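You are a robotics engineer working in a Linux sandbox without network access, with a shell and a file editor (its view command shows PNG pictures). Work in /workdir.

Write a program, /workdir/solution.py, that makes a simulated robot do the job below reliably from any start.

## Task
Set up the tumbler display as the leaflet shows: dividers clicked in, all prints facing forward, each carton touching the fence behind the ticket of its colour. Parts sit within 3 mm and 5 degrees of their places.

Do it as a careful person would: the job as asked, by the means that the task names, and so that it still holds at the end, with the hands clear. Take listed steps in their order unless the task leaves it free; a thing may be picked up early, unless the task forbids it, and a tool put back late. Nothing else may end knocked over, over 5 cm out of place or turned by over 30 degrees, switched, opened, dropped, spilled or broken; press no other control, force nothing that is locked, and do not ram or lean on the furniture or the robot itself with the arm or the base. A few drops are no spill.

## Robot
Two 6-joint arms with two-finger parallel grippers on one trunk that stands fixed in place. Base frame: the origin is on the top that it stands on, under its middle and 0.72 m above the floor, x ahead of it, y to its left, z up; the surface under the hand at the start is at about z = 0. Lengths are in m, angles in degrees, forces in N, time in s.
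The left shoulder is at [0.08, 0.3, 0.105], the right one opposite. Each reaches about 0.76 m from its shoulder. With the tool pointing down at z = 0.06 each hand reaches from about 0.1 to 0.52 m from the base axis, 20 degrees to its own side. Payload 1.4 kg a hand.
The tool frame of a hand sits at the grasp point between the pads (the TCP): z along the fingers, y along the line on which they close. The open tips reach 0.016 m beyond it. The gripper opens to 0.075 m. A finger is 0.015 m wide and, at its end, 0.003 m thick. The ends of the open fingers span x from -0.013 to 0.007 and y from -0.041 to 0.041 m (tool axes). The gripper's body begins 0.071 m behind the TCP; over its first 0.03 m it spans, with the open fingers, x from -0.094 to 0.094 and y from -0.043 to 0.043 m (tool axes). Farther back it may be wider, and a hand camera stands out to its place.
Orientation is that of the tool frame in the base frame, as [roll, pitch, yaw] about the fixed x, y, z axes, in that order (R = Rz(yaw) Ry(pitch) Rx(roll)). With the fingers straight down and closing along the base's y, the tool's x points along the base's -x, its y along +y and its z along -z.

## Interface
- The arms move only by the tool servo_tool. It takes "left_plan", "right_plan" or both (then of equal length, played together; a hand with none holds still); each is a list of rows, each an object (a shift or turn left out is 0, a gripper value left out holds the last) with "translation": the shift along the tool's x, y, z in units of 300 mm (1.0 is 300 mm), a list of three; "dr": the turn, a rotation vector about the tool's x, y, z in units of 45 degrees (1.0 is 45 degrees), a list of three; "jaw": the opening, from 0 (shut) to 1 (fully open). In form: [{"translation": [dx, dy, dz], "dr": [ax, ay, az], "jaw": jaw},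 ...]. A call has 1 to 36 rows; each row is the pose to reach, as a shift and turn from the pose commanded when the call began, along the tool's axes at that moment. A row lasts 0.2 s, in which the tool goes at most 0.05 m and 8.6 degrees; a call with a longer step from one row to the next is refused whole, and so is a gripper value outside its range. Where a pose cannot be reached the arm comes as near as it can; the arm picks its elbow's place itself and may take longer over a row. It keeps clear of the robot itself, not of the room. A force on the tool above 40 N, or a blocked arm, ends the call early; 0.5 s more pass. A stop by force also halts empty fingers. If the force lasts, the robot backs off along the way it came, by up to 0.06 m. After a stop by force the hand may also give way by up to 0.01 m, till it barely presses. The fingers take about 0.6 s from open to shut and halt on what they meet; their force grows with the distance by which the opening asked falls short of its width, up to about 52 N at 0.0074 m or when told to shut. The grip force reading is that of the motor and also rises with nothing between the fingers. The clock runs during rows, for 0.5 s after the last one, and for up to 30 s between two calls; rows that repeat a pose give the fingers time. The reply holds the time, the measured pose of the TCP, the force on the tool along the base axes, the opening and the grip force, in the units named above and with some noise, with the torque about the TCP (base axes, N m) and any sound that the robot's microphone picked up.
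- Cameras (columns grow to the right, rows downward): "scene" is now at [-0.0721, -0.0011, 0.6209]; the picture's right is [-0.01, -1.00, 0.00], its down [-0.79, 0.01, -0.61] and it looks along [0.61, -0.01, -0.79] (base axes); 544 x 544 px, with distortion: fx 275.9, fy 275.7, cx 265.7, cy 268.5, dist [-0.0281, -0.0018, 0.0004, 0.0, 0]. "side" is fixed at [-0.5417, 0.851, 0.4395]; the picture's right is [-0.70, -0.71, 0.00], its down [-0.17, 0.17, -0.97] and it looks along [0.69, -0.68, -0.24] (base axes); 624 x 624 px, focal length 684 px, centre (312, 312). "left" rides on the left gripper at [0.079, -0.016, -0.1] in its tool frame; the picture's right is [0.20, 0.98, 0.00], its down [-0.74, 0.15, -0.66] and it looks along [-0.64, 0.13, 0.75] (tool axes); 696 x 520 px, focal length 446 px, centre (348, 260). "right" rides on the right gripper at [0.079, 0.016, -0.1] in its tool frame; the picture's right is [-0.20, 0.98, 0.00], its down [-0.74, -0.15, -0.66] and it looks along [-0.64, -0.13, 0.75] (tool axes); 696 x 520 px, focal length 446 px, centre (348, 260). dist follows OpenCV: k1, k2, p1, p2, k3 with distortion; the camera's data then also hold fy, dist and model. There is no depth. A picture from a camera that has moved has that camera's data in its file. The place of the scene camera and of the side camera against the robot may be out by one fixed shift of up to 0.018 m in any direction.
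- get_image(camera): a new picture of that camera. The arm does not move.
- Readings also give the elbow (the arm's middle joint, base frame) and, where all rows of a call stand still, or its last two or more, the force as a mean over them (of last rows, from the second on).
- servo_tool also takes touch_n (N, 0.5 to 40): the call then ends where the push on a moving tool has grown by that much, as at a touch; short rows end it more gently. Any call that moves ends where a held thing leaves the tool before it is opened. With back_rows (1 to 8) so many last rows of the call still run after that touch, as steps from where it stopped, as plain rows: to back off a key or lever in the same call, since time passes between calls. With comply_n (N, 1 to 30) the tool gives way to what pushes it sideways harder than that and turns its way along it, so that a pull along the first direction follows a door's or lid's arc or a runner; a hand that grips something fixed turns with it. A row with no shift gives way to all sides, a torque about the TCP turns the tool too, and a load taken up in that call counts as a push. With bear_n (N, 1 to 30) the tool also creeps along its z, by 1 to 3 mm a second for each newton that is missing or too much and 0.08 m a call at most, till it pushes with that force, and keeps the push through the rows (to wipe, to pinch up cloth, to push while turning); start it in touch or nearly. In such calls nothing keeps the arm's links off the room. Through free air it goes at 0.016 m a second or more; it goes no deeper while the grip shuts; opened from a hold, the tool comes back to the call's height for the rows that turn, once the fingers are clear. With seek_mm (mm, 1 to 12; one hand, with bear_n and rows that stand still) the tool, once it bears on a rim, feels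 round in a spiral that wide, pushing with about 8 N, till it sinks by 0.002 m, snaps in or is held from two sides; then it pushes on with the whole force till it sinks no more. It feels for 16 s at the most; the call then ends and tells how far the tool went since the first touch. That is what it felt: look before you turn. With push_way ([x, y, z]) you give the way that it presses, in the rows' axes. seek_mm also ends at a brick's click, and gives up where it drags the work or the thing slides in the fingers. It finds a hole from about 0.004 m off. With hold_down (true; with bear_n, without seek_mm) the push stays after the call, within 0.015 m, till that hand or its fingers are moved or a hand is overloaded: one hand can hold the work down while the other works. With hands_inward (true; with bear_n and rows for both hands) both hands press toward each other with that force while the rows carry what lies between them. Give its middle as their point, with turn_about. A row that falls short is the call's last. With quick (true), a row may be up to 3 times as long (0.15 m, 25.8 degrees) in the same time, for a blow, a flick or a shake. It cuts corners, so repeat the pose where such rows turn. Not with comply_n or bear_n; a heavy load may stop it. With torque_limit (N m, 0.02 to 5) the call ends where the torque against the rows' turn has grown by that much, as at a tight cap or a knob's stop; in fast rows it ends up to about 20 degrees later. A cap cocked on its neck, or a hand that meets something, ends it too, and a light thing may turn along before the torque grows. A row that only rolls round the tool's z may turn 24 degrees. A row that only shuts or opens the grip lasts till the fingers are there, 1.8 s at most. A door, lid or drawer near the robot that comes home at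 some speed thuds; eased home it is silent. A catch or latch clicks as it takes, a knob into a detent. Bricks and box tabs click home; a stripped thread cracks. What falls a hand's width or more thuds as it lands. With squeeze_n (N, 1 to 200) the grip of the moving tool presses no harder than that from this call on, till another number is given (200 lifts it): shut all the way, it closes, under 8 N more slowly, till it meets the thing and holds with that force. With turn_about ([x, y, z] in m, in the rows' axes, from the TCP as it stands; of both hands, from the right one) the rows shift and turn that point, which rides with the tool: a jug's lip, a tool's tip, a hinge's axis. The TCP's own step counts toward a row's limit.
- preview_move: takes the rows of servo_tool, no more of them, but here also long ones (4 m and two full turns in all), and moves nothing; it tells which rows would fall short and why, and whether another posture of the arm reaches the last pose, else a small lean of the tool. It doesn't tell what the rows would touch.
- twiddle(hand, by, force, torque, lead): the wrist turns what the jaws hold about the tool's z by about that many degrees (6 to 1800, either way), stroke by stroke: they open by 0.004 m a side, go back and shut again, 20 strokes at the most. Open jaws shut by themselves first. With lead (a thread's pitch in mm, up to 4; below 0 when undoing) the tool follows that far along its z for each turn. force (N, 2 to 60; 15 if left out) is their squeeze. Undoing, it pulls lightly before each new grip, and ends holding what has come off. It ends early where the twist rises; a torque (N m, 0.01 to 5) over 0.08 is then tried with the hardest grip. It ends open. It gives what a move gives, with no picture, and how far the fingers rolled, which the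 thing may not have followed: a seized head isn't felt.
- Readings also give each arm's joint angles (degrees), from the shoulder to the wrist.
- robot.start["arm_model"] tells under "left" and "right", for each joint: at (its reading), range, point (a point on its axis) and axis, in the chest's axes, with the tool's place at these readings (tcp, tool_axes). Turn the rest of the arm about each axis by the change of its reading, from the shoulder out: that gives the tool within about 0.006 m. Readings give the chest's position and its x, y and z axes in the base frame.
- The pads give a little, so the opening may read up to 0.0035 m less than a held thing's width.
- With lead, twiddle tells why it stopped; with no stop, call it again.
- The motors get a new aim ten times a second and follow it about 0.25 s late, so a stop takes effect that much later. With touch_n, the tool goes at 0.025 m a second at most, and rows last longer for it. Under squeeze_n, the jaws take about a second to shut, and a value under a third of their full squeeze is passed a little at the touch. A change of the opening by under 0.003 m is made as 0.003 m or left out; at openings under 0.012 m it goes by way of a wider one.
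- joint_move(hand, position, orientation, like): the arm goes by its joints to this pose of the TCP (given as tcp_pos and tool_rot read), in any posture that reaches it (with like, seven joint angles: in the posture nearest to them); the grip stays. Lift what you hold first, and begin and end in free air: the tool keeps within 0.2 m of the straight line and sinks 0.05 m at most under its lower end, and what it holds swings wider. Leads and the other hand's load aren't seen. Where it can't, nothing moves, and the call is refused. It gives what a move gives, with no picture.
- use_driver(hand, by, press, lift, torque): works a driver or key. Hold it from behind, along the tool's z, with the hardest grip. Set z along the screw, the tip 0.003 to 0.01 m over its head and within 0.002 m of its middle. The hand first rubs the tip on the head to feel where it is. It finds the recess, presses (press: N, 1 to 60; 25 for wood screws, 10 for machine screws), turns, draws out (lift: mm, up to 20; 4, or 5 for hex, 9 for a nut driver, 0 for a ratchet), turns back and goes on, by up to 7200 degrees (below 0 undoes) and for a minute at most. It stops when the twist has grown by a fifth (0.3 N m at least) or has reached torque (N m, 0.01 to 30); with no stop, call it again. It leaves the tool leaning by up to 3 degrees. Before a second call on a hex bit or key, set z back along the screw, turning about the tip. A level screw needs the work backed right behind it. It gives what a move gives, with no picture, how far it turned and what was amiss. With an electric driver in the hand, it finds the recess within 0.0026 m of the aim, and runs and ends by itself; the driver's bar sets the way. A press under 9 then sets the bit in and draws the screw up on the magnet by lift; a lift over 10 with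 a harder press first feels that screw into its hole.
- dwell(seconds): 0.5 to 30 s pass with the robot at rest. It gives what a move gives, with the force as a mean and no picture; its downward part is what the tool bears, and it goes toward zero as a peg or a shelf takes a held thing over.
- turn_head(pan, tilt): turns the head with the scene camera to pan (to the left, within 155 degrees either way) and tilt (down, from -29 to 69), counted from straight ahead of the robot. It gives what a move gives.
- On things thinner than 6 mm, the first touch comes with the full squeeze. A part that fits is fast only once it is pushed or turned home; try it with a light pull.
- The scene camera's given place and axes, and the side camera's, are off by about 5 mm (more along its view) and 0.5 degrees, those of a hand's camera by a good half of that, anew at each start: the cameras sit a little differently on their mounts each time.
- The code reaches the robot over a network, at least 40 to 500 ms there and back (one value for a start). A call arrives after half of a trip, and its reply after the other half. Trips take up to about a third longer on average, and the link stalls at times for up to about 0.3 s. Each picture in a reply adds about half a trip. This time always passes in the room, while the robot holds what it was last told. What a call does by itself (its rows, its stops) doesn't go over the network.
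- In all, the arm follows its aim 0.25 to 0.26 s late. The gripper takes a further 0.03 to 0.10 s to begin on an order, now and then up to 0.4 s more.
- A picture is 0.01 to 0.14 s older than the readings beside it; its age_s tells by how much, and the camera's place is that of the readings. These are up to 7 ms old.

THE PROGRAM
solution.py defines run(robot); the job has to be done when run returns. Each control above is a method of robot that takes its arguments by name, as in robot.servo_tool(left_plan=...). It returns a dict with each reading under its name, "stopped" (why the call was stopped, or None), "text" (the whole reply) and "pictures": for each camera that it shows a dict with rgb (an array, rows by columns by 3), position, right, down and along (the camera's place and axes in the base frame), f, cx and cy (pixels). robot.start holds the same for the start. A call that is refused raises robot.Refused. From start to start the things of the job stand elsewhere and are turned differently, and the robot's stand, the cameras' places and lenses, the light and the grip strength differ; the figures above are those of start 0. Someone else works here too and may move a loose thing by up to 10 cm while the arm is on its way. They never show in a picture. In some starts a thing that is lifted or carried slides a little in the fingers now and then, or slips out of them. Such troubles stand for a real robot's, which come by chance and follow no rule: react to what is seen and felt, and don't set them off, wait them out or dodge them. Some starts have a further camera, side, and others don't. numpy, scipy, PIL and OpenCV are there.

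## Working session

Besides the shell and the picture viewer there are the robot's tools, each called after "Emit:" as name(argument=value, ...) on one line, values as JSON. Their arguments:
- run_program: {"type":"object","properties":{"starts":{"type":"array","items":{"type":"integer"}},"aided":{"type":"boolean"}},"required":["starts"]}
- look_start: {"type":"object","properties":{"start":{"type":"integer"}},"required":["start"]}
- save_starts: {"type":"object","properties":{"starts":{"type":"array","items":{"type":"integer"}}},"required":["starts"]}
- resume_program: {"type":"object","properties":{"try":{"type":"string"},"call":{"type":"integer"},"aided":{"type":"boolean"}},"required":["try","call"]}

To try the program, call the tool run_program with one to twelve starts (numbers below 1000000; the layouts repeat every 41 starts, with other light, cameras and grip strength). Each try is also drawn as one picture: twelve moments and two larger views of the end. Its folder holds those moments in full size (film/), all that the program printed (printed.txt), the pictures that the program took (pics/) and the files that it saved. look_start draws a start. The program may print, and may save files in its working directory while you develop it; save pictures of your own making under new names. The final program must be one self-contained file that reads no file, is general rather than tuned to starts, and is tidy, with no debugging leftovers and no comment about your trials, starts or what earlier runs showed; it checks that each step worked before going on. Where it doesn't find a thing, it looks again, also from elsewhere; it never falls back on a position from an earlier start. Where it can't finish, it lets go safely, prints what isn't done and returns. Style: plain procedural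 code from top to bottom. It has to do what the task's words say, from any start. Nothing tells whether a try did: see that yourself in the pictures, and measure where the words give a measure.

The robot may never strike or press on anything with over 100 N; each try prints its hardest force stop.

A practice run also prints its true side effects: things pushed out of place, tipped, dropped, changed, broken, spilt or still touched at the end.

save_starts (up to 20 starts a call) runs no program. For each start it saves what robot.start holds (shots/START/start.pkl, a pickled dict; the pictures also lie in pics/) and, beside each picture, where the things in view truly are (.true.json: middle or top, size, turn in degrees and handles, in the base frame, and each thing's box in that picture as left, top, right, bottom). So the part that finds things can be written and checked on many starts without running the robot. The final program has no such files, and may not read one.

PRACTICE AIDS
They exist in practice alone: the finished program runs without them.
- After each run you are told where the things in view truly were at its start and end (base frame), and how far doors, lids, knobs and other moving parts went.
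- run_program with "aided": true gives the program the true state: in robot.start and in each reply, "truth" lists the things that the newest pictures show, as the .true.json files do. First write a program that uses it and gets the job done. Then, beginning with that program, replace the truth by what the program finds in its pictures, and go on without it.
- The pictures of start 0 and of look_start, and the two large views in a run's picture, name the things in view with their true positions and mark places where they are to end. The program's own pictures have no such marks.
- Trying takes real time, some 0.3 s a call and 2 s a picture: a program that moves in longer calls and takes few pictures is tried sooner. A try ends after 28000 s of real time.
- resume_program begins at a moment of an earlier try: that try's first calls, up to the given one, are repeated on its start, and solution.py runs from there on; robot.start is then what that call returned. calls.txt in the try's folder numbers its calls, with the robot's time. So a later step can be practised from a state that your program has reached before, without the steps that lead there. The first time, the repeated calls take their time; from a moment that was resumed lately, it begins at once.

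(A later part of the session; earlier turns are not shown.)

```bash
cd /workdir; cat src/e_motion.py src/g_grasps.py
```

```text
# ---------------------------------------------------------------- moving an arm

ROOM = [box(shift(z=-1), (4000, 4000, 1000)), box(shift(-0.04), (150, 80, 700)), box(np.eye(4), (100, 100, 100))]
PARKED = {hand: np.array([-25 * SIDE[hand], -30, 72, 48, 0, 0]) * DEG for hand in HANDS}
STIFFNESS = np.array([80, 80, 80, 10, 10, 10])
SHORT = 'the arm did not get there'
EMPTY = 0.0012
WEIGHT = {'header': 0.45, 'carton': 1.0}
FRICTION = np.array([0.12, 0.25, 0.14, 0.16, 0.18, 0.16]) * DEG


class Trouble(Exception):
    """A step did not work."""


def other(hand):
    return HANDS[1 - HANDS.index(hand)]


def read(reply):
    for hand, arm in ARMS.items():
        R = Rotation.from_euler('xyz', reply[hand + '_tool_rot'], degrees=True).as_matrix()
        q = (np.array(reply[hand + '_joint angles'])[[0, 1, 3, 4, 5, 6]] - (0, 0, 0, 0, 90, 0)) * DEG
        q[[0, 4, 5]] *= SIDE[hand]
        arm['q'] = angles_near(hand, pose(R, reply[hand + '_tcp_pos']), q)
        arm['width'] = reply[hand + '_gripper_width']
        arm['force'] = np.array(reply[hand + '_contact_force'])


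def check_grips():
    """Notes a part that has left the fingers as lost somewhere under them."""
    for hand in HANDS:
        for name in riders_of(hand):
            if ARMS[hand]['width'] < max(EMPTY, SIZE[THINGS[name]['kind']][1] * MM - 0.008):
                here = pose_of(name)
                set_thing(name, None, place(*here[:2, 3], yaw_of(here)), ON_TABLE, lost=True)
                raise Trouble(f'the {name} slipped out of the fingers')


def send(hand, aims, opening=None, **options):
    """Gives the motors these angles, a row each. Tells why the arm stopped early, if it did."""
    arm = ARMS[hand]
    for first in range(0, len(aims), 36):
        part = aims[first:first + 36]
        steps = [twist(inv(fk(hand, arm['aim'])) @ T) for T in fk(hand, part)]
        rows = [{'translation': list(v[:3] / 0.3), 'dr': list(v[3:] / (45 * DEG))} for v in steps]
        if opening is not None:
            rows[0]['jaw'] = float(np.clip(opening / OPENING, 0, 1))
        reply = WORLD['robot'].servo_tool(**{hand + '_plan': rows}, **options)
        DEV.sent(hand, part, opening, options, reply)  #D
        read(reply)
        arm['aim'] = part[-1]
        arm['heard'] += reply['text']
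        check_grips()
        if reply['stopped'] or 'out of reach' in reply['text']:
            DEV.say('  stopped:', reply['stopped'], [x for x in reply['text'].splitlines() if 'short' in x])  #D
            arm['aim'] = arm['q']
            return reply['stopped'] or SHORT
    return None


def in_rows(hand, way, step, angle):
    """Spaces rows along a finely sampled way, so that the tool goes at most a step and an angle from row to row."""
    D = inv(fk(hand, way[:-1])) @ fk(hand, way[1:])
    turns = Rotation.from_matrix(D[:, :3, :3]).magnitude()
    count = np.r_[0, np.cumsum(np.maximum(norm(D[:, :3, 3], axis=1) / step, turns / (angle * DEG)) + 1e-6)]
    marks = np.linspace(0, count[-1], int(count[-1]) + 2)[1:]
    return np.stack([np.interp(marks, count, angles) for angles in way.T], 1)


def drive(hand, way, step=0.008, angle=3, pushes=0, **options):
    """Takes the arm through true joint angles. The soft joints' aim leads by their friction and by their load:
    what the hand holds, and the pushes that it is to give (forces, and torques about the origin)."""
    arm, tools = ARMS[hand], fk(hand, way)
    pushes = pushes + np.zeros((len(way), 6))
    for name in riders_of(hand):
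        kind = THINGS[name]['kind']
        middle = (tools @ THINGS[name]['at'] @ shift(z=SIZE[kind][2] * MM / 2))[:, :3, 3]
        pushes += np.c_[0 * middle + (0, 0, 1), np.cross(middle, (0, 0, 1))] * WEIGHT.get(kind, 0)
    pushes[:, 3:] -= np.cross(tools[:, :3, 3], pushes[:, :3])
    way = motor_angles(hand, way) + arm['trim'] + np.einsum('nij,ni->nj', jacobian(hand, way), pushes) / STIFFNESS
    aims = [arm['aim']]
    for before, now in zip(np.vstack([arm['aim'] - FRICTION * arm['lead'], way]), way):
        arm['lead'] = np.clip(arm['lead'] + (now - before) / (0.06 * DEG), -1, 1)
        aims.append(np.clip(now + FRICTION * arm['lead'], LOW - 6 * DEG * (np.arange(6) % 2 == 0), HIGH + 1.5 * DEG))
    return send(hand, in_rows(hand, np.array(aims), step, angle), **options)


def reach(hand, T):
    """Joint angles for tool poses. Where the wrist cannot bend far enough, the tool leans outward about its TCP."""
    for _ in range(4):
        q = ik(hand, T)
        over = np.clip(q[..., 3] - ARMS[hand]['bias'][3] - HIGH[3] + DEG, 0, 6 * DEG)
        axis = shift(*T[..., :3, 3].T) @ turn(2, q[..., 0])
        T = axis @ turn(1, -0.7 * over) @ inv(axis) @ T
    return q


def between(A, B):
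    """Poses along the straight line from A to B."""
    v = twist(inv(A) @ B)
    count = int(max(norm(v[:3]) / (4 * MM), norm(v[3:]) / DEG)) + 3
    return A @ small_moves(np.linspace(0, 1, count + 1)[1:, None] * v)


def glide(hand, goals, step=0.008, pushes=None, **options):
    """Takes the tool along straight lines through these poses, each with its push. With pushes, the first
    pose is where it should be already."""
    if pushes is None:
        goals, pushes = [pose_of(hand)] + goals, np.zeros((len(goals) + 1, 6))
    lines = [between(A, B) for A, B in zip(goals, goals[1:])]
    way = reach(hand, np.concatenate(lines))
    if slack(way).min() < -7:
        raise Trouble('a pose is out of reach')
    pushes = np.vstack([np.linspace(a, b, len(line) + 1)[1:] for a, b, line in zip(pushes, pushes[1:], lines)])
    return drive(hand, way, step, pushes=pushes, **options)


def settle(hand, goal, point):
    """Takes the tool through free air to a pose, and trims the aim until the readings put a point that rides with
    the tool (base frame, at that pose) in its place."""
    arm = ARMS[hand]
    for _ in range(5):
        stop = glide(hand, [pose_of(hand), goal], 0.005, np.zeros((2, 6)))
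        if stop and 'left the tool' not in stop:
            raise Trouble('the hand met something')
        miss = carry(pose_of(hand) @ inv(goal), point[None])[0] - point
        DEV.say('    settle', f(miss), g(arm['trim'] / DEG, 2))  #D
        if norm(miss) < 0.001:
            break
        arm['trim'] = np.clip(arm['trim'] + 0.7 * (ik(hand, goal) - true_angles(hand)), -0.8 * DEG, 0.8 * DEG)


def push(force, T):
    """A force along the axes of the frame T at its origin, as a force and a torque about the base frame's."""
    force = T[:3, :3] @ force
    return np.r_[force, np.cross(T[:3, 3], force)]


def grip(hand, opening, squeeze=200):
    """Opens or shuts the fingers. Tells why they stopped early, if they did."""
    return send(hand, np.array([ARMS[hand]['aim']] * 3), opening, squeeze_n=squeeze)


def obstacles(*left_out):
    """Boxes for all that stands in the room, but for these things."""
    standing = [name for name, thing in THINGS.items() if thing['on'] not in HANDS and name not in left_out]
    zones = [box(pose_of(name), *zone) for name in standing for zone in KEEP_OUT.get(THINGS[name]['kind'], [])]
    return ROOM + boxes_of(standing) + zones + WORLD['unknown']


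def load_balls(name):
    """Balls along the edges of a held thing, in the tool's frame."""
    points = THINGS[name]['shape']['points']
    points = points[np.unique(np.round(points / 0.025), axis=0, return_index=True)[1]]
    return np.c_[carry(THINGS[name]['at'], points), np.full(len(points), 0.003)]


def arm_boxes(hand, q):
    """The room that the other arm must leave to this one."""
    frames = joint_frames(hand, q)
    return [box(shift(*BASE[hand]), (130, 130, 150), (0, 0, -105)), box(frames[1], (150, 150, 350), (0, 0, -10)),
            box(frames[2], (170, 140, 330), (-20, 0, -10)), box(frames[6], (260, 150, 300), (5, 0, -260))]


def clearance(hand, q, at_tool, boxes, others=True):
    """How far the arm at these angles is from the boxes and from what the robot keeps free round itself."""
    centres, radii = arm_balls(hand, q, at_tool)
    least = gap(centres, radii, boxes)
    tool, size = centres[..., -len(at_tool):, :], at_tool[:, 3]
    foot = tool - BASE[hand]
    foot[..., 2] = np.maximum(foot[..., 2], 0)
    frames = joint_frames(hand, q)
    least = np.minimum(least, ((frames[4][..., :3, 3] - BASE[hand]) * frames[0][..., :3, 0]).sum(-1) - 0.03)
    upper = carry(inv(frames[1]), tool)
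    upper[..., 2] -= np.clip(upper[..., 2], 0, UPPER)
    least = np.minimum(least, (np.minimum(norm(foot, axis=-1) - 0.07, norm(upper, axis=-1) - 0.055) - size).min(-1))
    rest = true_angles(other(hand)) if others else PARKED[other(hand)]
    return np.minimum(least, gap(centres, radii, arm_boxes(other(hand), rest)))


def find_way(hand, start, goal, at_tool, boxes):
    """A way between two sets of joint angles that keeps clear of the room, and how clear it is all along."""
    need = min(0.015, *(clearance(hand, np.array([start, goal]), at_tool, boxes) - 0.003))
    marks = np.r_[np.linspace(0, 1, 10)[1:] ** 2, np.linspace(1, 2, 9)[1:], 3 - np.linspace(1, 0, 10)[1:] ** 2]
    blend = np.maximum(0, 1 - np.abs(marks[:, None] - np.arange(4)))
    for scatters in ((0, 25, 15, 8, 30, 12, 6), (50, 30, 15, 8, 20, 10, 4), (70, 40, 25, 12, 30, 15, 6)) * 2:
        best = np.linspace(start, goal, 4)
        for attempt, scatter in enumerate(scatters):
            ways = np.repeat(best[None], 70 if scatter else 1, 0)
            noise = RANDOM.normal(size=(len(ways) - 1, 2, 6)) * 0.6 + RANDOM.normal(size=(len(ways) - 1, 1, 6)) * 0.8
            ways[1:, 1:3] = np.clip(ways[1:, 1:3] + noise * scatter * DEG * (0.5, 0.8, 0.8, 1, 0.6, 0.6),
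                                    LOW + 6 * DEG, HIGH - 6 * DEG)
            gaps = clearance(hand, blend @ ways, at_tool, boxes)
            lengths = norm(np.diff(blend @ ways, axis=1, prepend=ways[:, :1]), axis=-1)
            risk = 2500 * np.maximum(0, 0.045 - gaps) ** 2 + 2000 * np.maximum(0, need + 0.001 - gaps)
            best = ways[(lengths * (1 + risk) + 0.02 * risk).sum(1).argmin()]
            way = np.vstack([np.linspace(a, b, 40, endpoint=False) for a, b in zip(best, best[1:])] + [goal])
            gaps = clearance(hand, way, at_tool, boxes)
            if gaps.min() >= need and (attempt >= 3 or gaps[20:-20].min() > min(0.03, need + 0.012)):
                DEV.say('    travel', hand, attempt, 'gap', g(gaps[[0, 30, 60, 90, -1]] / MM, 0), g(gaps.min() / MM), g(goal / DEG, 0))  #D
                return way, gaps
    DEV.say('  no way', hand, g(gaps[::10] / MM, 0), g(start / DEG, 0), g(goal / DEG, 0))  #D
    raise Trouble('there is no clear way for the arm')


def travel(hand, goal, opening=None):
    """Takes the arm to these true joint angles. The fingers shut to an opening before it, or open to it after."""
    arm = ARMS[hand]
    if opening is not None and opening < arm['width'] - 0.002:
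        grip(hand, opening)
    at_tool = np.vstack([hand_balls(hand, arm['width'])] + [load_balls(name) for name in riders_of(hand)])
    arm['trim'] = np.zeros(6)
    for attempt in range(3):
        way, gaps = find_way(hand, true_angles(hand), goal, at_tool, obstacles() + boxes_of(riders_of(other(hand))))
        stop = drive(hand, way, np.clip(gaps * 0.9, 0.012, 0.044), 7.5)
        if not stop and np.abs(arm['aim'] - arm['q']).max() < 4 * DEG:
            break
        arm['aim'] = arm['q']
        if attempt == 2 or stop not in (None, SHORT):
            raise Trouble(stop or SHORT)
    if opening is not None and opening > arm['width'] + 0.002:
        grip(hand, opening)


def parked(hand):
    return np.abs(true_angles(hand) - PARKED[hand]).max() < 10 * DEG


def park(hand):
    if not parked(hand):
        travel(hand, PARKED[hand])
# ---------------------------------------------------------------- choosing grasps

# The steps of the leaflet: each part with its place along the deck, in mm.
LANES = {'yellow': -66, 'pink': 0, 'blue': 66}
STEPS = ([('header', 0)] + [('divider', x) for x in (-99, -33, 33, 99)] + [('fence', 0)]
         + [(kind, x) for kind in ('carton', 'ticket') for x in LANES.values()])
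# For each kind of thing, in m and degrees: the opening to come with and to let go with, how far the hand stands
# back, how far it lifts, the length of the foot, its depth in the deck, the tilt and lean to go in with and how
# deep, and by how many mm and degrees it may seem off its place in the end.
HANDLING = {
    'header': dict(opening=0.03, loose=0.016, back=0.06, lift=0.027, foot=0.21, depth=0.031, tilt=4.5, lean=5,
                   deep=0.006, within=(3, 3, 8, 5, 2, 3)),
    'divider': dict(opening=0.022, loose=0.014, back=0.045, lift=0.035, foot=0.08, depth=0.01, tilt=6, lean=7,
                    deep=0.006, within=(4, 4, 5, 7, 5, 5)),
    'fence': dict(opening=0.022, loose=0.012, back=0.04, lift=0.035, foot=0.21, depth=0.011, tilt=5, lean=5,
                  deep=0.006, within=(3, 3, 4, 9, 2, 3)),
    'ticket': dict(opening=0.02, loose=0.012, back=0.035, lift=0.035, foot=0.048, depth=0.011, tilt=7, lean=17,
                   deep=0.003, within=(3, 3, 4, 9, 5, 5)),
    'carton': dict(opening=0.075, loose=0.07, back=0.06, lift=0.03, foot=0.056, depth=0.0, tilt=9, lean=2.5,
                   within=(3.5, 2, 3, 5, 5, 4.5)),
    'deck': dict(opening=0.036, loose=0.03, back=0.04, lift=0.0)}

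PRESS = {'divider': 26}


def homes(kind, x):
    """The place of a part on the deck; a plain part may go in either way round."""
    y, rim = {'header': (72, 38), 'divider': (8, 18), 'fence': (-52, 18), 'ticket': (-75, 18), 'carton': (-22.5, 18)}[kind]
    turns = {'divider': [90, -90], 'fence': [0, 180]}.get(kind, [0])
    return place(x * MM, y * MM, np.array(turns) * DEG, rim * MM - HANDLING[kind]['depth'])


def parts_for(kind, x):
    """The parts that are still to be set and would do for a step."""
    return [name for name, thing in THINGS.items() if thing['kind'] == kind and not thing.get('done')
            and LANES.get(thing.get('colour'), x) == x]


def grasp_set(kind):
    """Poses of the tool on a thing, how much each is disliked, and the way back from it in the tool's axes.
    The deck is held by its ridge."""
    tilts = np.arange(-60, 61, 7.5)
    if kind == 'header':
        spots = [(x, 160, a) for x in np.linspace(-75, 75, 5) for a in tilts]
        spots += [(k * 80, z, k * a) for k in (-1, 1) for z in (70, 100, 130, 160) for a in np.arange(25, 101, 10)]
    else:
        xs, z = {'divider': (np.arange(-24, 25, 12), 38), 'fence': (np.arange(-82.5, 83, 16.5), 34), 'carton': ([0], 107),
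                 'ticket': ([-6, 0, 6], 37), 'deck': (np.arange(-90, 91, 30), 38)}[kind]
        spots = [(x, z - 6 * abs(np.sin(a * DEG)) * (kind != 'deck'), a) for x in xs for a in tilts]
    faces = np.arange(0, 360, 90 if kind == 'carton' else 180) * DEG
    poses = np.array([shift(y=RIDGE[1][1] * MM * (kind == 'deck')) @ turn(2, face) @ shift(x * MM, 0, z * MM)
                      @ turn(1, np.pi + a * DEG) for x, z, a in spots for face in faces])
    best = {'header': 35, 'fence': 45}.get(kind, 0)
    dislike = [abs(abs(x) - best) / SIZE[kind][0] + (a / 70) ** 2 * (0.2 if kind == 'header' else 1) for x, _, a in spots]
    body = hand_balls('right', 0)[FINGERS:] * (1, 0, 1, 1)
    free = gap(carry(poses, body[:, :3]), body[:, 3], [box(np.eye(4), SIZE[kind])]) > 0.003
    away = np.tile([0, 0, -HANDLING[kind]['back']], (len(poses), 1))
    aside = (kind == 'header') & (np.abs(poses[:, 0, 3]) > 0.078)
    away[aside] = poses[aside, 0, :3] * np.sign(poses[aside, :1, 3]) * 0.055
    return poses[free], np.repeat(dislike, len(faces))[free], shift(*away[free].T)


GRASPS = {kind: grasp_set(kind) for kind in HANDLING}


def entering(kind, end, side, at, tilt=1.0, lean=1.0):
    """The pose of a part against its place. It tilts to one end and leans to one side, so that one corner of its
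    foot is the lowest; that corner is this far from where it is to end."""
    how = HANDLING[kind]
    corner = shift(end * how['foot'] / 2)
    return (corner @ shift(*at) @ turn(0, -side * lean * how['lean'] * DEG)
            @ turn(1, end * tilt * how['tilt'] * DEG) @ inv(corner))


# A ticket goes in leaning forward, for the hand has no room before the cartons. Then the opened
# fingers stand it up, so that it drops home: they are where they would hold it in this pose.
TICKET_GUIDE = shift(0, -0.0025, 0.04) @ turn(0, 22 * DEG) @ shift(z=-0.03)
# The poses of the tool from which it nudges a plate upright, how much each is disliked, and the opening to come with.
FENCE_SPOTS = [(x, a, face) for x in np.linspace(-0.099, 0.099, 13) for a in (-0.5, -0.25, 0, 0.25, 0.5) for face in (0, np.pi)]
NUDGES = {'ticket': (TICKET_GUIDE @ GRASPS['ticket'][0], GRASPS['ticket'][1], 0.02),
          'fence': (np.array([shift(x, -0.009, 0.028) @ turn(0, 33 * DEG) @ turn(2, face) @ shift(z=0.007 * abs(a))
                              @ turn(1, np.pi + a) @ shift(z=-0.016) for x, a, face in FENCE_SPOTS]),
                    np.array([3 * abs(x) + a * a for x, a, _ in FENCE_SPOTS]), 0)}


def taking(kind, T):
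    """The poses that the tool passes to take a thing at T, for each grasp."""
    G = T @ GRASPS[kind][0]
    return np.stack([G, G @ GRASPS[kind][2], shift(z=HANDLING[kind]['lift']) @ G])


def setting(kind, T, grasps=None):
    """The poses that the tool passes to set a part into its place T, for each grasp."""
    if kind == 'carton':
        seated, above = np.eye(4), entering(kind, 1, 1, (0.003, 0.008, 0.06), lean=0)
    else:
        seated = TICKET_GUIDE if kind == 'ticket' else np.eye(4)
        above = entering(kind, 1, -1, (0, 0, 0.03 + HANDLING[kind]['depth']), 0, kind == 'ticket')
    G, _, away = grasps or GRASPS[kind]
    return np.stack([T @ seated @ G, T @ seated @ G @ away, T @ above @ G])


def ease(hand, poses, opening, boxes, press=0):
    """How easily the arm takes all poses along the first axis, and presses down in the first with a force:
    from 0 (just) to 1; below 0 it can't. In the second, where the hand stands back, the tool may lean."""
    q = ik(hand, poses)
    q[1, ..., 3] -= np.clip(q[1, ..., 3] - 75 * DEG, 0, 8 * DEG)
    score = np.minimum((slack(q - ARMS[hand]['bias']).min(0) - 1) / 20, 1)
    some = score > 0
    if press and some.any():
        aim = q[0, some] - press * jacobian(hand, q[0, some])[:, 2] / STIFFNESS
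        room = clearance(hand, aim, hand_balls(hand, 0)[FINGERS:], ROOM[1:], False) / 0.015
        score[some] = np.minimum(score[some], np.minimum(slack(aim - ARMS[hand]['bias']) / 10 + 0.2, room))
    if boxes and some.any():
        balls = hand_balls(hand, opening)
        body = clearance(hand, q[:, some], balls[FINGERS:], boxes, False) / 0.015
        fingers = (gap(carry(poses[:, some], balls[:FINGERS, :3]), balls[:FINGERS, 3], boxes) + 0.002) / 0.005
        score[some] = np.minimum(score[some], np.minimum(body, fingers).min(0))
    return score


def grasp_scores(name, sources, places):
    """For each hand, each pair of a source and a place, and each grasp: how well it brings a part there."""
    kind = THINGS[name]['kind']
    boxes, how = obstacles(name), HANDLING[kind]
    both = np.array([np.minimum(ease(hand, taking(kind, sources[:, None]), how['opening'], boxes),
                                ease(hand, setting(kind, places[:, None]), how['loose'], boxes, PRESS.get(kind)))
                     for hand in HANDS])
    tried = THINGS[name].setdefault('tried', np.zeros((2, 1, both.shape[-1])))
    return np.where(both > 0, np.sqrt(np.abs(both)) - 0.5 * GRASPS[kind][1] - tried, -np.inf)


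def best_grasp(name, places):
    """The score, hand, grasp and place with which a part gets most easily to one of these places (base frame)."""
    scores = grasp_scores(name, pose_of(name)[None], places)
    hand, k, grasp = np.unravel_index(scores.argmax(), scores.shape)
    return scores.max(), HANDS[hand], grasp, k
```

```bash
cd /workdir; cat src/m_steps.py src/z_run.py src/i_cartons.py src/b_shapes.py
```

```text
# ---------------------------------------------------------------- the steps


def held():
    """The hands that hold a part, each with that part."""
    return [(hand, name) for hand in HANDS for name in riders_of(hand)]


def ease_of_held(hand, name, places):
    """How easily a held part gets to each of these places with the grip that the hand has on it."""
    kind, grasp = THINGS[name]['kind'], (inv(THINGS[name]['at'])[None], 0, ARMS[hand]['away'][None])
    return ease(hand, setting(kind, places[:, None], grasp), HANDLING[kind]['loose'], obstacles(), PRESS.get(kind))[:, 0]


def set_in(hand, name, base, goal, depth):
    set_thing('place', base, goal, [0] * 6, depth=depth)
    THINGS[name]['home'] = goal
    park(other(hand))
    {'carton': shelve, 'ticket': insert_ticket}.get(THINGS[name]['kind'], insert)(hand, name)


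def in_rack(name):
    """The rack of a plate, its place there and the depth of that slot."""
    rack = next(rack for rack, slots in RACKS.items() if name in slots)
    return rack, RACKS[rack][name], SHAPES[rack]['blocks'][0][0][2] * MM - RACKS[rack][name][2, 3]


def fits_back(hand, name):
    """Tells whether a held part can go back where it came from."""
    return name in CARTONS or ease_of_held(hand, name, pose_of(in_rack(name)[0]) @ in_rack(name)[1][None])[0] > 0


def put_back(hand, name):
    """Puts a held part back: a plate in its rack if the hand gets there, else on the table."""
    DEV.say('PUT BACK', name)  #D
    if name not in CARTONS and fits_back(hand, name):
        set_in(hand, name, *in_rack(name))
    else:
        places = free_places(name)
        set_down(hand, name, places[ease_of_held(hand, name, places).argmax()])


def fetch(kind, x):
    """Takes a part for a step. A carton that no grasp brings straight to its place is turned on the table first."""
    goals = homes(kind, x)
    for name in parts_for(kind, x) * 3 * (kind == 'carton'):
        if not face_front(name):
            inspect(name, nearer_first(pose_of(name)[:3, 3]), True)
    aside = []
    for turns in range(6):
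        plans = {name: best_grasp(name, pose_of('deck') @ goals) for name in parts_for(kind, x)}
        name = max(plans, key=lambda name: plans[name][0] + 9 * (THINGS[name]['on'] == 'deck'))
        score, hand, chosen, _ = plans[name]
        if kind != 'carton' or score > 0.5 or turns == 5:
            break
        spot, better = free_spot(name, pose_of('deck') @ goals[0])
        if better > score + 0.2:
            move_carton(name, spot)
        elif score > -1 or not make_room(name, 0.16, aside):
            break
    DEV.say('PLAN', name, x, score, hand, f(GRASPS[kind][0][chosen]))  #D
    if score < -1:
        raise Trouble(f'no hand can bring the {name} to its place')
    park(other(hand))
    take(hand, name, chosen)


def check_table():
    """Looks whether the loose things still stand where they were, and finds them again if they don't."""
    view = take_view('scene')
    for name in ['deck', 'leaflet stand'] + CARTONS:
        if name in THINGS and THINGS[name]['on'] is None and not locate(view, name):
            THINGS[name]['lost'] |= visible(view, carry(pose_of(name), marks_of(name)[0][1])).mean() > 0.5
    survey()


def do_step(steps):
    """Does the first of these steps of the leaflet."""
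    kind, x = steps[0]
    goals = homes(kind, x)
    check_table()
    for hand, name in held():
        if kind == 'carton':
            face_front(name)
        THINGS[name]['retries'] += 1
        awkward = THINGS[name]['retries'] > 2 or ease_of_held(hand, name, pose_of('deck') @ goals).max() <= 0
        if name not in parts_for(kind, x) or awkward and fits_back(hand, name):
            put_back(hand, name)
    if not held():
        arrange(steps)
        fetch(kind, x)
    hand, name = held()[0]
    set_in(hand, name, 'deck', goals[ease_of_held(hand, name, pose_of('deck') @ goals).argmax()], HANDLING[kind]['depth'])
    THINGS[name].update(done=steps[0], home=goals[0])
    DEV.say('DONE', name, f(offset(name)))  #D


def review():
    """Looks over the cartons, the fence and the tickets that are in, and stands upright what leans.
    Gives the steps that have to be done again."""
    check_table()
    for kind in ('carton', 'fence', 'ticket'):
        names = [name for name, thing in THINGS.items() if thing['kind'] == kind and thing.get('done')]
        wrong = [name for name in names if not (check_seat(name)[0] if kind == 'carton' else straighten(name))]
        DEV.say('REVIEW', kind, wrong)  #D
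        if wrong:
            return [THINGS[name].pop('done') for name in wrong]
    return []


def get_clear(hand):
    """Takes a hand away from where it was working, with what it holds, and parks it."""
    arm = ARMS[hand]
    arm['aim'] = arm['q']
    with suppress(Trouble):
        for name in riders_of(hand):
            glide(hand, [shift(z=max(0.005, 0.06 - pose_of(name)[2, 3])) @ pose_of(hand)])
        if not riders_of(hand) and arm['away'] is not None:
            let_go(hand, min(OPENING, arm['width'] + 0.015))
    with suppress(Trouble):
        park(hand)


def recover():
    """Gets the hands clear after something went wrong, and finds again what is lost."""
    WORLD['unknown'] = []
    for hand in sorted(HANDS, key=lambda hand: ARMS[hand]['away'] is not None):
        get_clear(hand)
    for _, name in held():
        THINGS[name]['lost'] = False
        slid(name, SLID)
    check_table()
    for name in [name for name, thing in THINGS.items() if thing.get('lost') and name not in missing()]:
        doubt(name, (3, 1, 5, 5, 3, 1))
        for hands in (nearer_first(pose_of(name)[:3, 3]), nearer_first(pose_of(name)[:3, 3])[::-1]):
            if THINGS[name]['lost'] and inspect(name, hands):
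                THINGS[name]['lost'] = False


def persist(action, *arguments):
    """Does something, and after trouble tries it again."""
    for attempt in range(8):
        try:
            if attempt:
                recover()
            return action(*arguments)
        except (Trouble, WORLD['robot'].Refused) as trouble:
            print('Trouble:', trouble)
            last = trouble
    raise Trouble(last)

def set_up(steps):
    """Works off the steps. The display is looked over once the cartons are in, and again at the end."""
    for hand in HANDS:
        drive(hand, way_up(hand), 0.025, 7)
        calibrate(hand)
    persist(get_to_know)
    for _ in range(2 * len(STEPS)):
        persist(do_step, steps)
        if steps.pop(0)[0] == 'carton' and steps == STEPS[-3:] or not steps:
            steps[:0] = persist(review)
        if not steps:
            return
    raise Trouble('parts keep coming out of place')


def run(robot):
    begin(robot)
    steps = list(STEPS)
    try:
        set_up(steps)
        print('The display is set up.')
    except (Trouble, robot.Refused) as trouble:
        left = ', '.join(f'the {kind} at {x} mm' for kind, x in steps)
        print(f'Not done: {left or "the last check"} ({trouble}).')
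    for hand, name in held():
        with suppress(Trouble):
            persist(put_back, hand, name)
    for hand in HANDS:
        get_clear(hand)

# ---------------------------------------------------------------- the cartons


def free_places(name):
    """Poses for a carton on the bare table, clear of all else."""
    places = place(RANDOM.uniform(0.15, 0.48, 3000), RANDOM.uniform(-0.6, 0.6, 3000), RANDOM.uniform(-np.pi, np.pi, 3000))
    places = places[gap(carry(places, spots([0], [0], (10, 120))), 0.04, obstacles(name)[1:]) > 0.035]
    view, round_it = take_view('scene'), carry(places, spots((-55, 0, 55), (-55, 0, 55), [1]))
    seen = visible(view, round_it.reshape(-1, 3)).reshape(-1, 9)
    bare = pixel(painted(view, ['table', 'wood']), project(view, carry(inv(pose_of(view['camera'])), round_it)))
    return places[(seen & ~bare).sum(1) < 2][:250]


def free_spot(name, goal):
    """A pose on the table to which a hand can bring a carton: one from which a hand can take it on to its goal,
    or without a goal, one that is out of the deck's way. Also gives the score of the worse of those grasps."""
    places = free_places(name)
    first = grasp_scores(name, pose_of(name)[None], places).max((0, 2))
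    second = first if goal is None else np.maximum(grasp_scores(name, places, goal[None]).max((0, 2)), -3)
    far = norm(places[:, :2, 3] - pose_of('deck')[:2, 3], axis=1)
    k = (first + second + (8 * np.minimum(far, 0.45) if goal is None else -far)).argmax()
    return places[k], min(first[k], second[k])


def set_down(hand, name, spot):
    """Stands a held carton on a spot of the table."""
    travel(hand, reach(hand, spot @ shift(z=0.035) @ inv(THINGS[name]['at'])))
    slid(name, IN_HAND)
    look([hand, 'scene'], name)
    glide(hand, [spot @ shift(z=z) @ inv(THINGS[name]['at']) for z in (0.03, 0.004, -0.004)], 0.004)
    DEV.say('  set', f(inv(spot) @ pose_of(name)), ARMS[hand]['force'])  #D
    glide(hand, [pose_of(hand)])
    here = pose_of(name)
    set_thing(name, None, place(*here[:2, 3], yaw_of(here)), (4, 4, 0.1, 0, 0, 3))
    let_go(hand, HANDLING['carton']['loose'])
    if not look([hand, 'scene'], name):
        lose(name)


def move_carton(name, spot):
    _, hand, grasp, _ = best_grasp(name, spot[None])
    DEV.say('TURN', name, hand, f(spot))  #D
    park(other(hand))
    take(hand, name, grasp)
    set_down(hand, name, spot)


def make_room(name, within, aside):
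    """Moves the nearest carton that can be moved away from a thing, but for those set aside before.
    Tells whether there was one."""
    far = {carton: norm(pose_of(carton)[:2, 3] - pose_of(name)[:2, 3]) for carton in CARTONS}
    for carton in sorted(CARTONS, key=far.get):
        if THINGS[carton]['on'] is None and 0 < far[carton] < within and carton not in aside:
            spot, score = free_spot(carton, None)
            if score > -1:
                aside.append(carton)
                move_carton(carton, spot)
                return True
    return False


def shelve(hand, name):
    """Lowers a held carton into its lane, one edge first, and slides it up to the fence, foot first."""
    pose_for = partial(entering, 'carton', 1, 1)
    eyes = hover(hand, name, pose_for((0.011, 0.008, 0.075), lean=0))
    measure(eyes, name)
    if THINGS[name]['votes'].argmax():
        raise Trouble(f'the {name} faces the wrong way')
    for x in (-0.003, -0.006, 0):
        glide(hand, [tool_for(name, pose_for((x, 0.008, z), lean=0)) for z in (0.06, 0.056)], 0.005)
        measure(eyes, name)
        settle(hand, tool_for(name, pose_for((x, 0.008, 0.052), lean=0)), pose_of('place')[:3, 3] + (0, 0, 0.052))
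        put(hand, name, [(pose_for((x, 0.008, z), tilt, 0), (0, 0, 0)) for x, z, tilt in
                         ((x, 0.052, 1), (x, 0.0415, 1), (0.004, 0.0405, 1), (0.004, 0.039, 0), (0.001, 0.035, 0))])
        miss = measure(eyes, name)
        if miss[2] < 0.0415 and abs(miss[4]) < 4 * DEG:
            break
    else:
        raise Trouble(f'the {name} does not find its lane')
    glide(hand, [tool_for(name, pose_for((0, 0.008, z), 0)) for z in (0.034, 0.007)], 0.005)
    measure(eyes, name)
    push_up(hand, name)
    release(hand, name)


def push_up(hand, name):
    """Feels for the deck under a held carton and then for the fence before it."""
    pose_for, at = partial(entering, 'carton', 0, 1, tilt=0), np.array([0, 0.008, 0.007])
    settle(hand, tool_for(name, pose_for(at)), pose_of('place')[:3, 3])
    at[2] = feel(hand, name, 0, pose_for, at, (0, 0, -1), 1.4, far=0.013)[0][2] + 0.001
    at[1] = feel(hand, name, 0, pose_for, at, (0, -1, 0), 2, far=0.016)[0][1]
    put(hand, name, [(pose_for(at - (0, 0, z), lean=lean), (0, -force, -down)) for z, lean, force, down in
                     ((0.001, 1, 1, 0.5), (0.002, 0, 0.5, 1), (0.002, 0, 0, 1))], step=0.002)
    DEV.say('  pushed', f(offset(name)))  #D
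    DEV.check(name)  #D

# ---------------------------------------------------------------- shapes of the things
# In mm, in a frame at the middle of a thing's foot: x along it, z up, its front toward -y.

SIZE = {'deck': (250, 172, 18), 'header': (210, 4, 190), 'divider': (108, 4, 56), 'fence': (210, 3, 36),
        'ticket': (48, 3, 38), 'carton': (56, 56, 125)}
RIDGE = ((224, 12, 38), (0, 72, 0))
# Slots in the deck: middle, length along x and y, and height of the rim.
DECK_SLOTS = ([(0, 72, 211.4, 5.2, 38), (0, -52, 211.6, 4.2, 18)]
              + [(x, 8, 5.2, 81.2, 18) for x in (-99, -33, 33, 99)] + [(x, -75, 49.3, 4.2, 18) for x in (-66, 0, 66)])


def ring(x, y, length, width, z):
    corners = [(x + a * length / 2, y + b * width / 2, z) for a, b in ((-1, -1), (1, -1), (1, 1), (-1, 1))]
    return [(corners[i - 1], corners[i]) for i in range(4)]


def box_edges(size, at=(0, 0, 0)):
    low, high = ring(at[0], at[1], *size[:2], at[2]), ring(at[0], at[1], *size[:2], at[2] + size[2])
    return low + high + [(a[0], b[0]) for a, b in zip(low, high)]


def shape(edges, blocks, step=4, darks=()):
    """Points along the edges with their directions, and the solid blocks.
    A dark edge has a dark hollow to its left, seen from above."""
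    points, ways, dark = [], [], []
    for k, (a, b) in enumerate(np.array(list(edges) + list(darks), float)):
        n = max(1, int(norm(b - a) / step))
        points += [a + (b - a) * (i + 0.5) / n for i in range(n)]
        ways += [(b - a) / norm(b - a)] * n
        dark += [k >= len(edges)] * n
    return {'points': np.array(points) * MM, 'ways': np.array(ways), 'dark': np.array(dark), 'blocks': blocks}


def plate(size, radius=0, tab=None):
    """An upright plate with round upper corners, which may stand on a tab (length, height)."""
    length, thick, height = size
    foot, low = tab or (length, 0)
    half = [(0, 0), (foot / 2, 0), (foot / 2, low), (length / 2, low)]
    half += [(length / 2 - radius * (1 - np.cos(a)), height - radius * (1 - np.sin(a))) for a in np.arange(4) * 30 * DEG]
    half.append((0, height))
    lines = [(a, b) for a, b in zip(half, half[1:]) if a != b]
    edges = [((k * a[0], y, a[1]), (k * b[0], y, b[1])) for a, b in lines for k in (-1, 1) for y in (-thick / 2, thick / 2)]
    corners = {half[1], half[3], half[-2]} - ({half[-2]} if radius else set())
    edges += [((k * x, -thick / 2, z), (k * x, thick / 2, z)) for x, z in corners for k in (-1, 1)]
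    blocks = [((min(foot, length - 2 * radius), thick, height), (0, 0, 0)),
              ((length, thick, height - low - radius), (0, 0, low))]
    return shape(edges, blocks[:2 if radius else 1], 2 + length / 100)


def joined(parts):
    """One shape for several, each at its pose."""
    return {'points': np.vstack([carry(T, part['points']) for part, T in parts]),
            'ways': np.vstack([part['ways'] @ T[:3, :3].T for part, T in parts]),
            'dark': np.concatenate([part['dark'] for part, _ in parts])}


def block(size, at=(0, 0, 0)):
    return shape(box_edges(size, at), [(size, at)], 3)


SHAPES = {
    'deck': shape(box_edges(SIZE['deck']) + box_edges((224, 12, 20), (0, 72, 18)) + [((-125, -64, 18), (125, -64, 18))],
                  [(SIZE['deck'], (0, 0, 0)), RIDGE], 5, sum((ring(*slot) for slot in DECK_SLOTS), [])),
    'header': plate(SIZE['header']),
    'divider': plate(SIZE['divider'], 11.5, (80, 10)),
    'fence': plate(SIZE['fence'], 5),
    'ticket': plate(SIZE['ticket']),
    'carton': block(SIZE['carton']),
    'header rack': block((227, 71, 21), (0, -22.5, 0)),
    'divider rack': block((100, 150, 15.5)),
    'ticket rack': block((192, 26, 15)),
    'leaflet stand': shape([((-210, 0, 0), (210, 0, 0))], []),
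    'leaflet': block((420, 3, 306)),
    'spot': shape(ring(0, 0, 200, 200, 20) + ring(0, 0, 70, 70, 20), []),
}

# Room to stay out of: the brackets at the racks' ends, and what may stand behind the header's rack and the leaflet.
KEEP_OUT = {'header rack': [((271, 24, 11), (0, -22.5, 0)), ((700, 400, 150), (-100, 320, 0))],
            'divider rack': [((24, 194, 11), (0, 0, 0))], 'ticket rack': [((236, 22, 11), (0, 0, 0))],
            'leaflet': [((420, 250, 306), (0, 125, 0))]}
LEAFLET_LEAN = turn(0, -30 * DEG)
# The parts that stand in each rack, with the places of their slots.
RACKS = {'header rack': {'header': shift(z=0.005), 'fence': shift(0, -0.046, 0.005)},
         'divider rack': {f'divider {k + 1}': shift(0, 0.04 * k - 0.06, 0.006) for k in range(4)},
         'ticket rack': {f'ticket {k + 1}': shift(0.062 * (k - 1), 0, 0.005) for k in range(3)},
         'leaflet stand': {'leaflet': LEAFLET_LEAN}}
```

```bash
cd /workdir; cat dev/dbg.py | head -150; grep -n 'feel\|ways\|felt\|TRUE\|RAISE\|PLAN' runs/028_start207/out.txt | sed -n 1,60p | cut -c1-330
```

```text
import os,pickle,time
class DEV:
    n=0; last=None; im=None; log=[]; out='.'; quiet=False; truth=None
    def draw(im,view,model,T,boxes,col,scale=1):
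        k,uv,n=in_sight(view,model,T,boxes)
        for u in uv: cv2.circle(im,tuple((((u+.5)*scale-.5)*16).astype(int)),12,col,-1,cv2.LINE_AA,4)
    def image(view,scale=1):
        im=np.clip(view['rgb'][...,::-1],0,255).astype('u1').copy()
        return cv2.resize(im,None,fx=scale,fy=scale,interpolation=cv2.INTER_CUBIC)
    def located(view,name,m,T0,T1,boxes,share,seen,z,found):
        if view['rgb'] is not DEV.last: DEV.last=view['rgb']; DEV.n+=1; DEV.im=DEV.image(view); DEV.row=0
        if not found: DEV.draw(DEV.im,view,m,T0,boxes,(255,0,255))
        DEV.draw(DEV.im,view,m,T1,boxes,(0,255,0) if found else (0,0,255)); DEV.row+=1
        cv2.putText(DEV.im,f'{DEV.n} {name} {share:.2f} {seen} z{norm(z):.1f}',(4,len(DEV.im)-16*DEV.row+10),0,.5,(0,255,255),1,cv2.LINE_AA)
        cv2.imwrite(f'{DEV.out}/v{DEV.n:03d}.jpg',DEV.im)
        v=twist(inv(T0)@T1)
        if not DEV.quiet: print(f'    v{DEV.n} {view["camera"][:5]} {name} {"ok" if found else "MISS"} {share:.2f}/{seen} z={norm(z):.1f}',f(v))
def f(v):
    v=np.asarray(v)
    if v.shape==(4,4): v=twist(v)
    return '['+' '.join('%.1f'%x for x in v[:3]/MM)+(' | '+' '.join('%.1f'%x for x in v[3:]/DEG) if len(v)>3 else '')+']'
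def g(v,k=1): return '['+' '.join('%.*f'%(k,x) for x in np.ravel(v))+']'
def _sent(hand,part,opening,options,reply):
    DEV.log.append(('move',hand,np.vstack([ARMS[hand]['aim'],part]),ARMS[hand]['q'],opening,options,{k:v for k,v in reply.items() if k!='truth'}))
    if reply.get('truth'): DEV.truth=reply['truth']
DEV.sent=_sent
DEV.say=lambda *a:print(*a,flush=True)
def _true(x):
    return place(*x['centre'][:2],x['yaw']*DEG+(np.pi/2 if 'divider' in x['name'] else 0),x['centre'][2])
def _check(name):
    tr=WORLD['robot'].truth if hasattr(WORLD['robot'],'truth') else None
    if not tr: return
    D=[x for x in tr if 'deck' in x['name']]; k=THINGS[name]['kind']; c=pose_of(name)@shift(z=SIZE[k][2]/2e3)
    X=[x for x in tr if k in x['name']]
    if not D or not X: return
    x=min(X,key=lambda x:norm(x['centre']-c[:3,3])); D=place(*D[0]['centre'][:2],D[0]['yaw']*DEG)
    print('  TRUE',name,'in deck',f((inv(D)@_true(x))[:3,3]),'believed',f((inv(pose_of('deck'))@c)[:3,3]),'tilt',x['tilt'],'yaw',round(np.degrees(yaw_of(inv(D)@_true(x)))),x['foot_top_z'])
DEV.check=_check
def _end():
    tr=WORLD['robot'].get_image(camera='scene').get('truth') or []
    D=[place(*x['centre'][:2],x['yaw']*DEG) for x in tr if 'deck' in x['name']]
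    for x in tr if D else []: print('END',x['name'],f((inv(D[0])@_true(x))[:3,3]),'tilt',x['tilt'],'yaw',round(np.degrees(yaw_of(inv(D[0])@_true(x)))))
DEV.end=_end
DEV.trail=[]; DEV.placed={}
def _felt(way,start,held):
    k=int(np.abs(way).argmax()); t=np.array(DEV.trail); DEV.trail=[]
    print('  feel',g(way,0),'from',f(start),'to',f(t[-1,:3]*MM),'held' if held else 'free',len(t))
    print('    trail',' '.join('%.1f%s/%.1f'%(r[k],'' if k==2 else ',%.1f'%r[2],r[3]) for r in t))
DEV.felt=_felt
def _moved(tr):
    D=[place(*x['centre'][:2],x['yaw']*DEG) for x in tr if 'deck' in x['name']]
    for x in tr if D else []:
        p=(inv(D[0])@_true(x))[:3,3]/MM; z=[v for k,v in (('carton',81),('ticket',26),('fence',25),('divider',36)) if k in x['name']]
        if z and abs(p[0])<110 and abs(p[1])<86 and abs(p[2]-z[0])<2:
            key=(x['name'],round(p[0]/33)); v=np.r_[p[:2],x['tilt']]; old=DEV.placed.get(key)
            if old is None or (np.abs(v-old)>(2.4,2.2,2.5)).any():
                if old is not None: print('  MOVED',key,g(old),'->',g(v),'v',DEV.n)
                DEV.placed[key]=v
class Spy:
    def __init__(s,r): s.r=r; s.truth=r.start.get('truth'); s.start=r.start; s.Refused=r.Refused
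    def __getattr__(s,k):
        def call(**kw):
            r=getattr(s.r,k)(**kw)
            DEV.pics+=k=='get_image'
            if k=='get_image' and r.get('truth'): s.truth=r['truth']; _moved(s.truth)
            return r
        return call
def setup_truth(robot):
    begin(robot if isinstance(robot,Spy) else Spy(robot))
    add_truth(robot.start['truth'])
def add_truth(tr):
    O={}
    for x in tr: O.setdefault(x['name'],[]).append(place(*x['centre'][:2],x['yaw']*DEG))
    def add(n,k,on,T,s):
        if n not in THINGS: set_thing(n,on,T,s,kind=k,shape=SHAPES[k])
    F=(4,4,.1,.02,.02,1)
    if 'display deck' in O: add('deck','deck',None,O['display deck'][0],F)
    if 'header board' in O:
        H=O['header board'][0]; add('header rack','header rack',None,H,F); add('header','header','header rack',shift(z=.005),IN_SLOT); add('fence','fence','header rack',shift(0,-.046,.005),IN_SLOT)
        add('divider rack','divider rack',None,H@place(.03,-.174,np.pi/2),F)
        for i in range(4): add(f'divider {i+1}','divider','divider rack',shift(0,.04*i-.06,.006),IN_SLOT)
        add('ticket rack','ticket rack',None,H@shift(.58,-.214),F)
        for c,x in (('blue',-.062),('yellow',0),('pink',.062)): add(f'ticket {round(x/.062)+2}','ticket','ticket rack',shift(x,0,.005),IN_SLOT); THINGS[f'ticket {round(x/.062)+2}']['colour']=c
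    for i,T in enumerate(O.get('little tumbler carton',[])): add(list(LANES)[i]+' carton','carton',None,T,F); THINGS[list(LANES)[i]+' carton'].update(colour=list(LANES)[i],votes=np.array([1.,0,0,0]))
    if 'leaflet' in O and 'leaflet' not in THINGS: set_thing('leaflet',None,O['leaflet'][0]@shift(0,-.094)@LEAFLET_LEAN,(4,4,4,1,1,1),kind='leaflet',shape=SHAPES['leaflet'])
def run(robot):
    import traceback,sys
    old=sys.stdout; sys.stdout=open('out.txt','w',buffering=1)
    try: run2(Spy(robot)); DEV.end()
    except Exception: traceback.print_exc(file=sys.stdout); print('CRASH'); old.write(traceback.format_exc()[-200:])
    finally: pickle.dump(DEV.log,open('log.pkl','wb')); sys.stdout=old
DEV.pics=0; DEV.ring=[]; DEV.troubles=0
def snapshot():
    import copy
    return copy.deepcopy(({n:{k:v for k,v in t.items() if k!='shape'} for n,t in THINGS.items()},{h:dict(a,heard='') for h,a in ARMS.items()},WORLD['errors'],DEV.pics,DEV.n))
def restore(s):
    import copy
    T,A,WORLD['errors'],DEV.pics,DEV.n=copy.deepcopy(s); THINGS.clear(); THINGS.update(T); ARMS.update(A)
    for n,t in THINGS.items(): t['shape']=SHAPES.get(t['kind'] or n) if 'fingers' not in n else finger_shape(n.split()[0],.075)
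_take_view=take_view
def take_view(eye):
    DEV.ring=DEV.ring[-11:]+[(eye,snapshot())]
    return _take_view(eye)
def _trouble(self,*a):
    Exception.__init__(self,*a)
    if 'OFFLINE' in globals(): return
    import traceback
    DEV.troubles+=1; print('RAISE',DEV.troubles,*a,'@',' '.join(x.name for x in traceback.extract_stack()[-7:-1]),'call',len(DEV.log)+DEV.pics)
    if DEV.troubles<12: pickle.dump(DEV.ring+[('now',snapshot())],open(f'trouble{DEV.troubles}.pkl','wb'))
Trouble.__init__=_trouble

def doubt_between(name, on, T):
    A = outward(inv(T)) @ (errors_of(name) - errors_of(on))
    return A @ WORLD['errors'] @ A.T
72:RAISE 1 the deck is not where it was @ persist do_step arrange drag_deck close_on lose call 28
296:PLAN header 0 0.43402180066751855 right [0.0 0.0 160.0 | -170.4 0.0 57.9]
304:  ways [3.1 10.9 -0.5 7.4] -1 1 [1.4 2.3]
315:  TRUE header in deck [-1.6 81.5 174.0] believed [-3.8 81.2 174.8] tilt 8 yaw -1 [0.069, 0.28]
323:  TRUE header in deck [-0.6 81.2 148.0] believed [-2.2 80.4 148.4] tilt 7 yaw 0 [0.045, 0.252]
328:  feel [0 0 -1] from [5.0 -2.8 38.5] to [7.5 -3.3 30.2] held 9
330:  feel [0 1 0] from [7.6 -2.5 29.8] to [11.6 -0.1 25.3] held 3
332:  feel [-1 0 0] from [11.6 -0.1 25.3] to [-1.6 0.9 23.2] free 11
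334:  felt [1.2 -0.1 -9.3] top [7.5 -3.3 -0.8] False
342:  TRUE header in deck [-7.0 81.5 156.0] believed [-9.6 81.4 156.0] tilt 7 yaw 0 [0.053, 0.259]
350:  TRUE header in deck [-0.8 78.0 153.0] believed [-3.3 77.9 152.6] tilt 7 yaw 0 [0.05, 0.255]
354:  feel [0 0 -1] from [5.1 -4.6 38.1] to [4.9 -2.5 29.9] held 7
356:  feel [0 1 0] from [5.5 -2.8 29.6] to [11.7 0.9 24.6] held 3
358:  feel [-1 0 0] from [11.7 0.9 24.6] to [-1.2 1.7 23.4] free 6
360:  felt [2.8 1.5 -11.2] top [4.9 -2.5 -1.1] False
368:  TRUE header in deck [-5.3 83.0 154.0] believed [-6.4 82.8 154.3] tilt 7 yaw 0 [0.05, 0.259]
376:  TRUE header in deck [-1.0 80.2 152.0] believed [-3.3 79.8 151.4] tilt 7 yaw 0 [0.049, 0.254]
382:  feel [0 0 -1] from [5.5 -3.8 39.2] to [4.5 -2.4 29.9] held 11
384:  feel [0 1 0] from [5.3 -2.8 29.6] to [12.4 0.5 23.5] held 4
386:  feel [-1 0 0] from [12.4 0.5 23.5] to [-2.1 1.7 24.0] free 7
388:  felt [2.1 1.0 -11.4] top [4.5 -2.4 -1.1] False
396:  TRUE header in deck [-6.6 82.5 155.0] believed [-8.6 82.5 154.5] tilt 7 yaw 0 [0.05, 0.259]
404:  TRUE header in deck [-0.8 78.0 151.0] believed [-3.6 77.6 150.4] tilt 7 yaw 0 [0.048, 0.253]
410:  feel [0 0 -1] from [4.5 -5.2 37.3] to [6.8 -7.1 22.7] free 10
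412:RAISE 2 the header does not find its slot @ set_up persist do_step set_in insert find_slot call 413
427:  ways [3.2 11.0 -0.2 7.7] -1 1 [1.4 2.3]
438:  TRUE header in deck [-2.1 77.4 173.0] believed [-2.6 78.2 173.3] tilt 7 yaw 1 [0.07, 0.275]
446:  TRUE header in deck [-4.7 76.3 153.0] believed [-5.1 76.9 153.0] tilt 7 yaw 0 [0.05, 0.255]
452:  feel [0 0 -1] from [4.6 -1.8 38.1] to [5.7 -2.7 30.5] held 7
454:  feel [0 1 0] from [6.8 -3.8 30.1] to [10.1 1.1 25.6] held 6
456:  feel [-1 0 0] from [10.1 1.1 25.6] to [-1.5 1.4 23.2] held 10
458:  felt [2.5 -0.3 -10.6] top [5.7 -2.7 -0.5] True
467:  TRUE header in deck [0.2 70.0 102.0] believed [1.0 67.6 101.3] tilt 2 yaw 0 [0.007, 0.197]
475:PLAN divider 1 -99 0.1573295604990259 right [-24.0 0.0 36.4 | 178.5 -0.0 23.5]
483:  ways [6.4 -5.0 -19.7 -20.0] -1 -1 [2.4 3.5]
492:  TRUE divider 1 in deck [-100.3 2.8 84.0] believed [-100.3 2.6 84.4] tilt 8 yaw 90 [0.053, 0.115]
498:  TRUE divider 1 in deck [-100.1 5.9 61.0] believed [-99.9 5.1 61.0] tilt 9 yaw 89 [0.028, 0.093]
501:  feel [0 0 -1] from [3.1 3.1 17.9] to [2.8 4.4 10.0] held 8
503:  feel [0 -1 0] from [1.5 3.5 9.6] to [0.1 0.3 4.9] held 4
505:  feel [-1 0 0] from [0.1 0.3 4.9] to [-1.9 -0.1 3.5] held 5
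507:  felt [-0.1 0.3 -6.6] top [2.8 4.4 0.0] True
516:  TRUE divider 1 in deck [-98.9 8.7 36.0] believed [-98.5 8.5 39.7] tilt 0 yaw 90 [0.008, 0.064]
524:PLAN divider 2 -33 0.4034241426713641 right [-12.0 0.0 35.7 | 176.5 -0.0 35.1]
532:  ways [1.5 -5.2 -13.7 -13.9] -1 -1 [2.4 3.5]
541:  TRUE divider 2 in deck [-35.6 2.5 82.0] believed [-34.9 1.8 82.0] tilt 8 yaw 90 [0.05, 0.114]
547:  TRUE divider 2 in deck [-33.6 4.9 62.0] believed [-33.6 4.2 62.0] tilt 9 yaw 89 [0.029, 0.095]
553:  feel [0 0 -1] from [1.3 3.6 17.7] to [2.3 4.1 9.9] held 8
555:  feel [0 -1 0] from [1.5 3.0 9.6] to [-0.8 1.5 4.0] held 4
557:  feel [-1 0 0] from [-0.8 1.5 4.0] to [-1.8 0.4 3.2] held 5
559:  felt [-0.6 0.7 -8.1] top [2.3 4.1 -0.1] True
568:  TRUE divider 2 in deck [-33.4 8.1 36.0] believed [-33.3 6.7 38.8] tilt 0 yaw 90 [0.008, 0.064]
576:PLAN divider 3 33 0.36515444808152203 right [-12.0 0.0 35.7 | 176.5 -0.0 35.1]
584:  ways [1.7 -2.2 -12.6 -12.9] -1 -1 [2.4 3.5]
593:  TRUE divider 3 in deck [31.2 2.5 83.0] believed [31.7 1.8 82.6] tilt 8 yaw 90 [0.051, 0.114]
599:  TRUE divider 3 in deck [32.7 6.2 62.0] believed [32.7 5.2 62.3] tilt 9 yaw 90 [0.029, 0.095]
602:  feel [0 0 -1] from [3.0 3.3 17.0] to [2.6 3.6 9.8] held 8
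604:  feel [0 -1 0] from [2.3 3.4 9.4] to [-0.6 0.9 2.4] held 5
606:  feel [-1 0 0] from [-0.6 0.9 2.4] to [-1.6 0.6 2.9] held 7
608:  felt [-0.2 1.4 -7.9] top [2.6 3.6 -0.2] True
617:  TRUE divider 3 in deck [32.5 8.4 36.0] believed [33.2 7.7 36.0] tilt 0 yaw 90 [0.008, 0.064]
```

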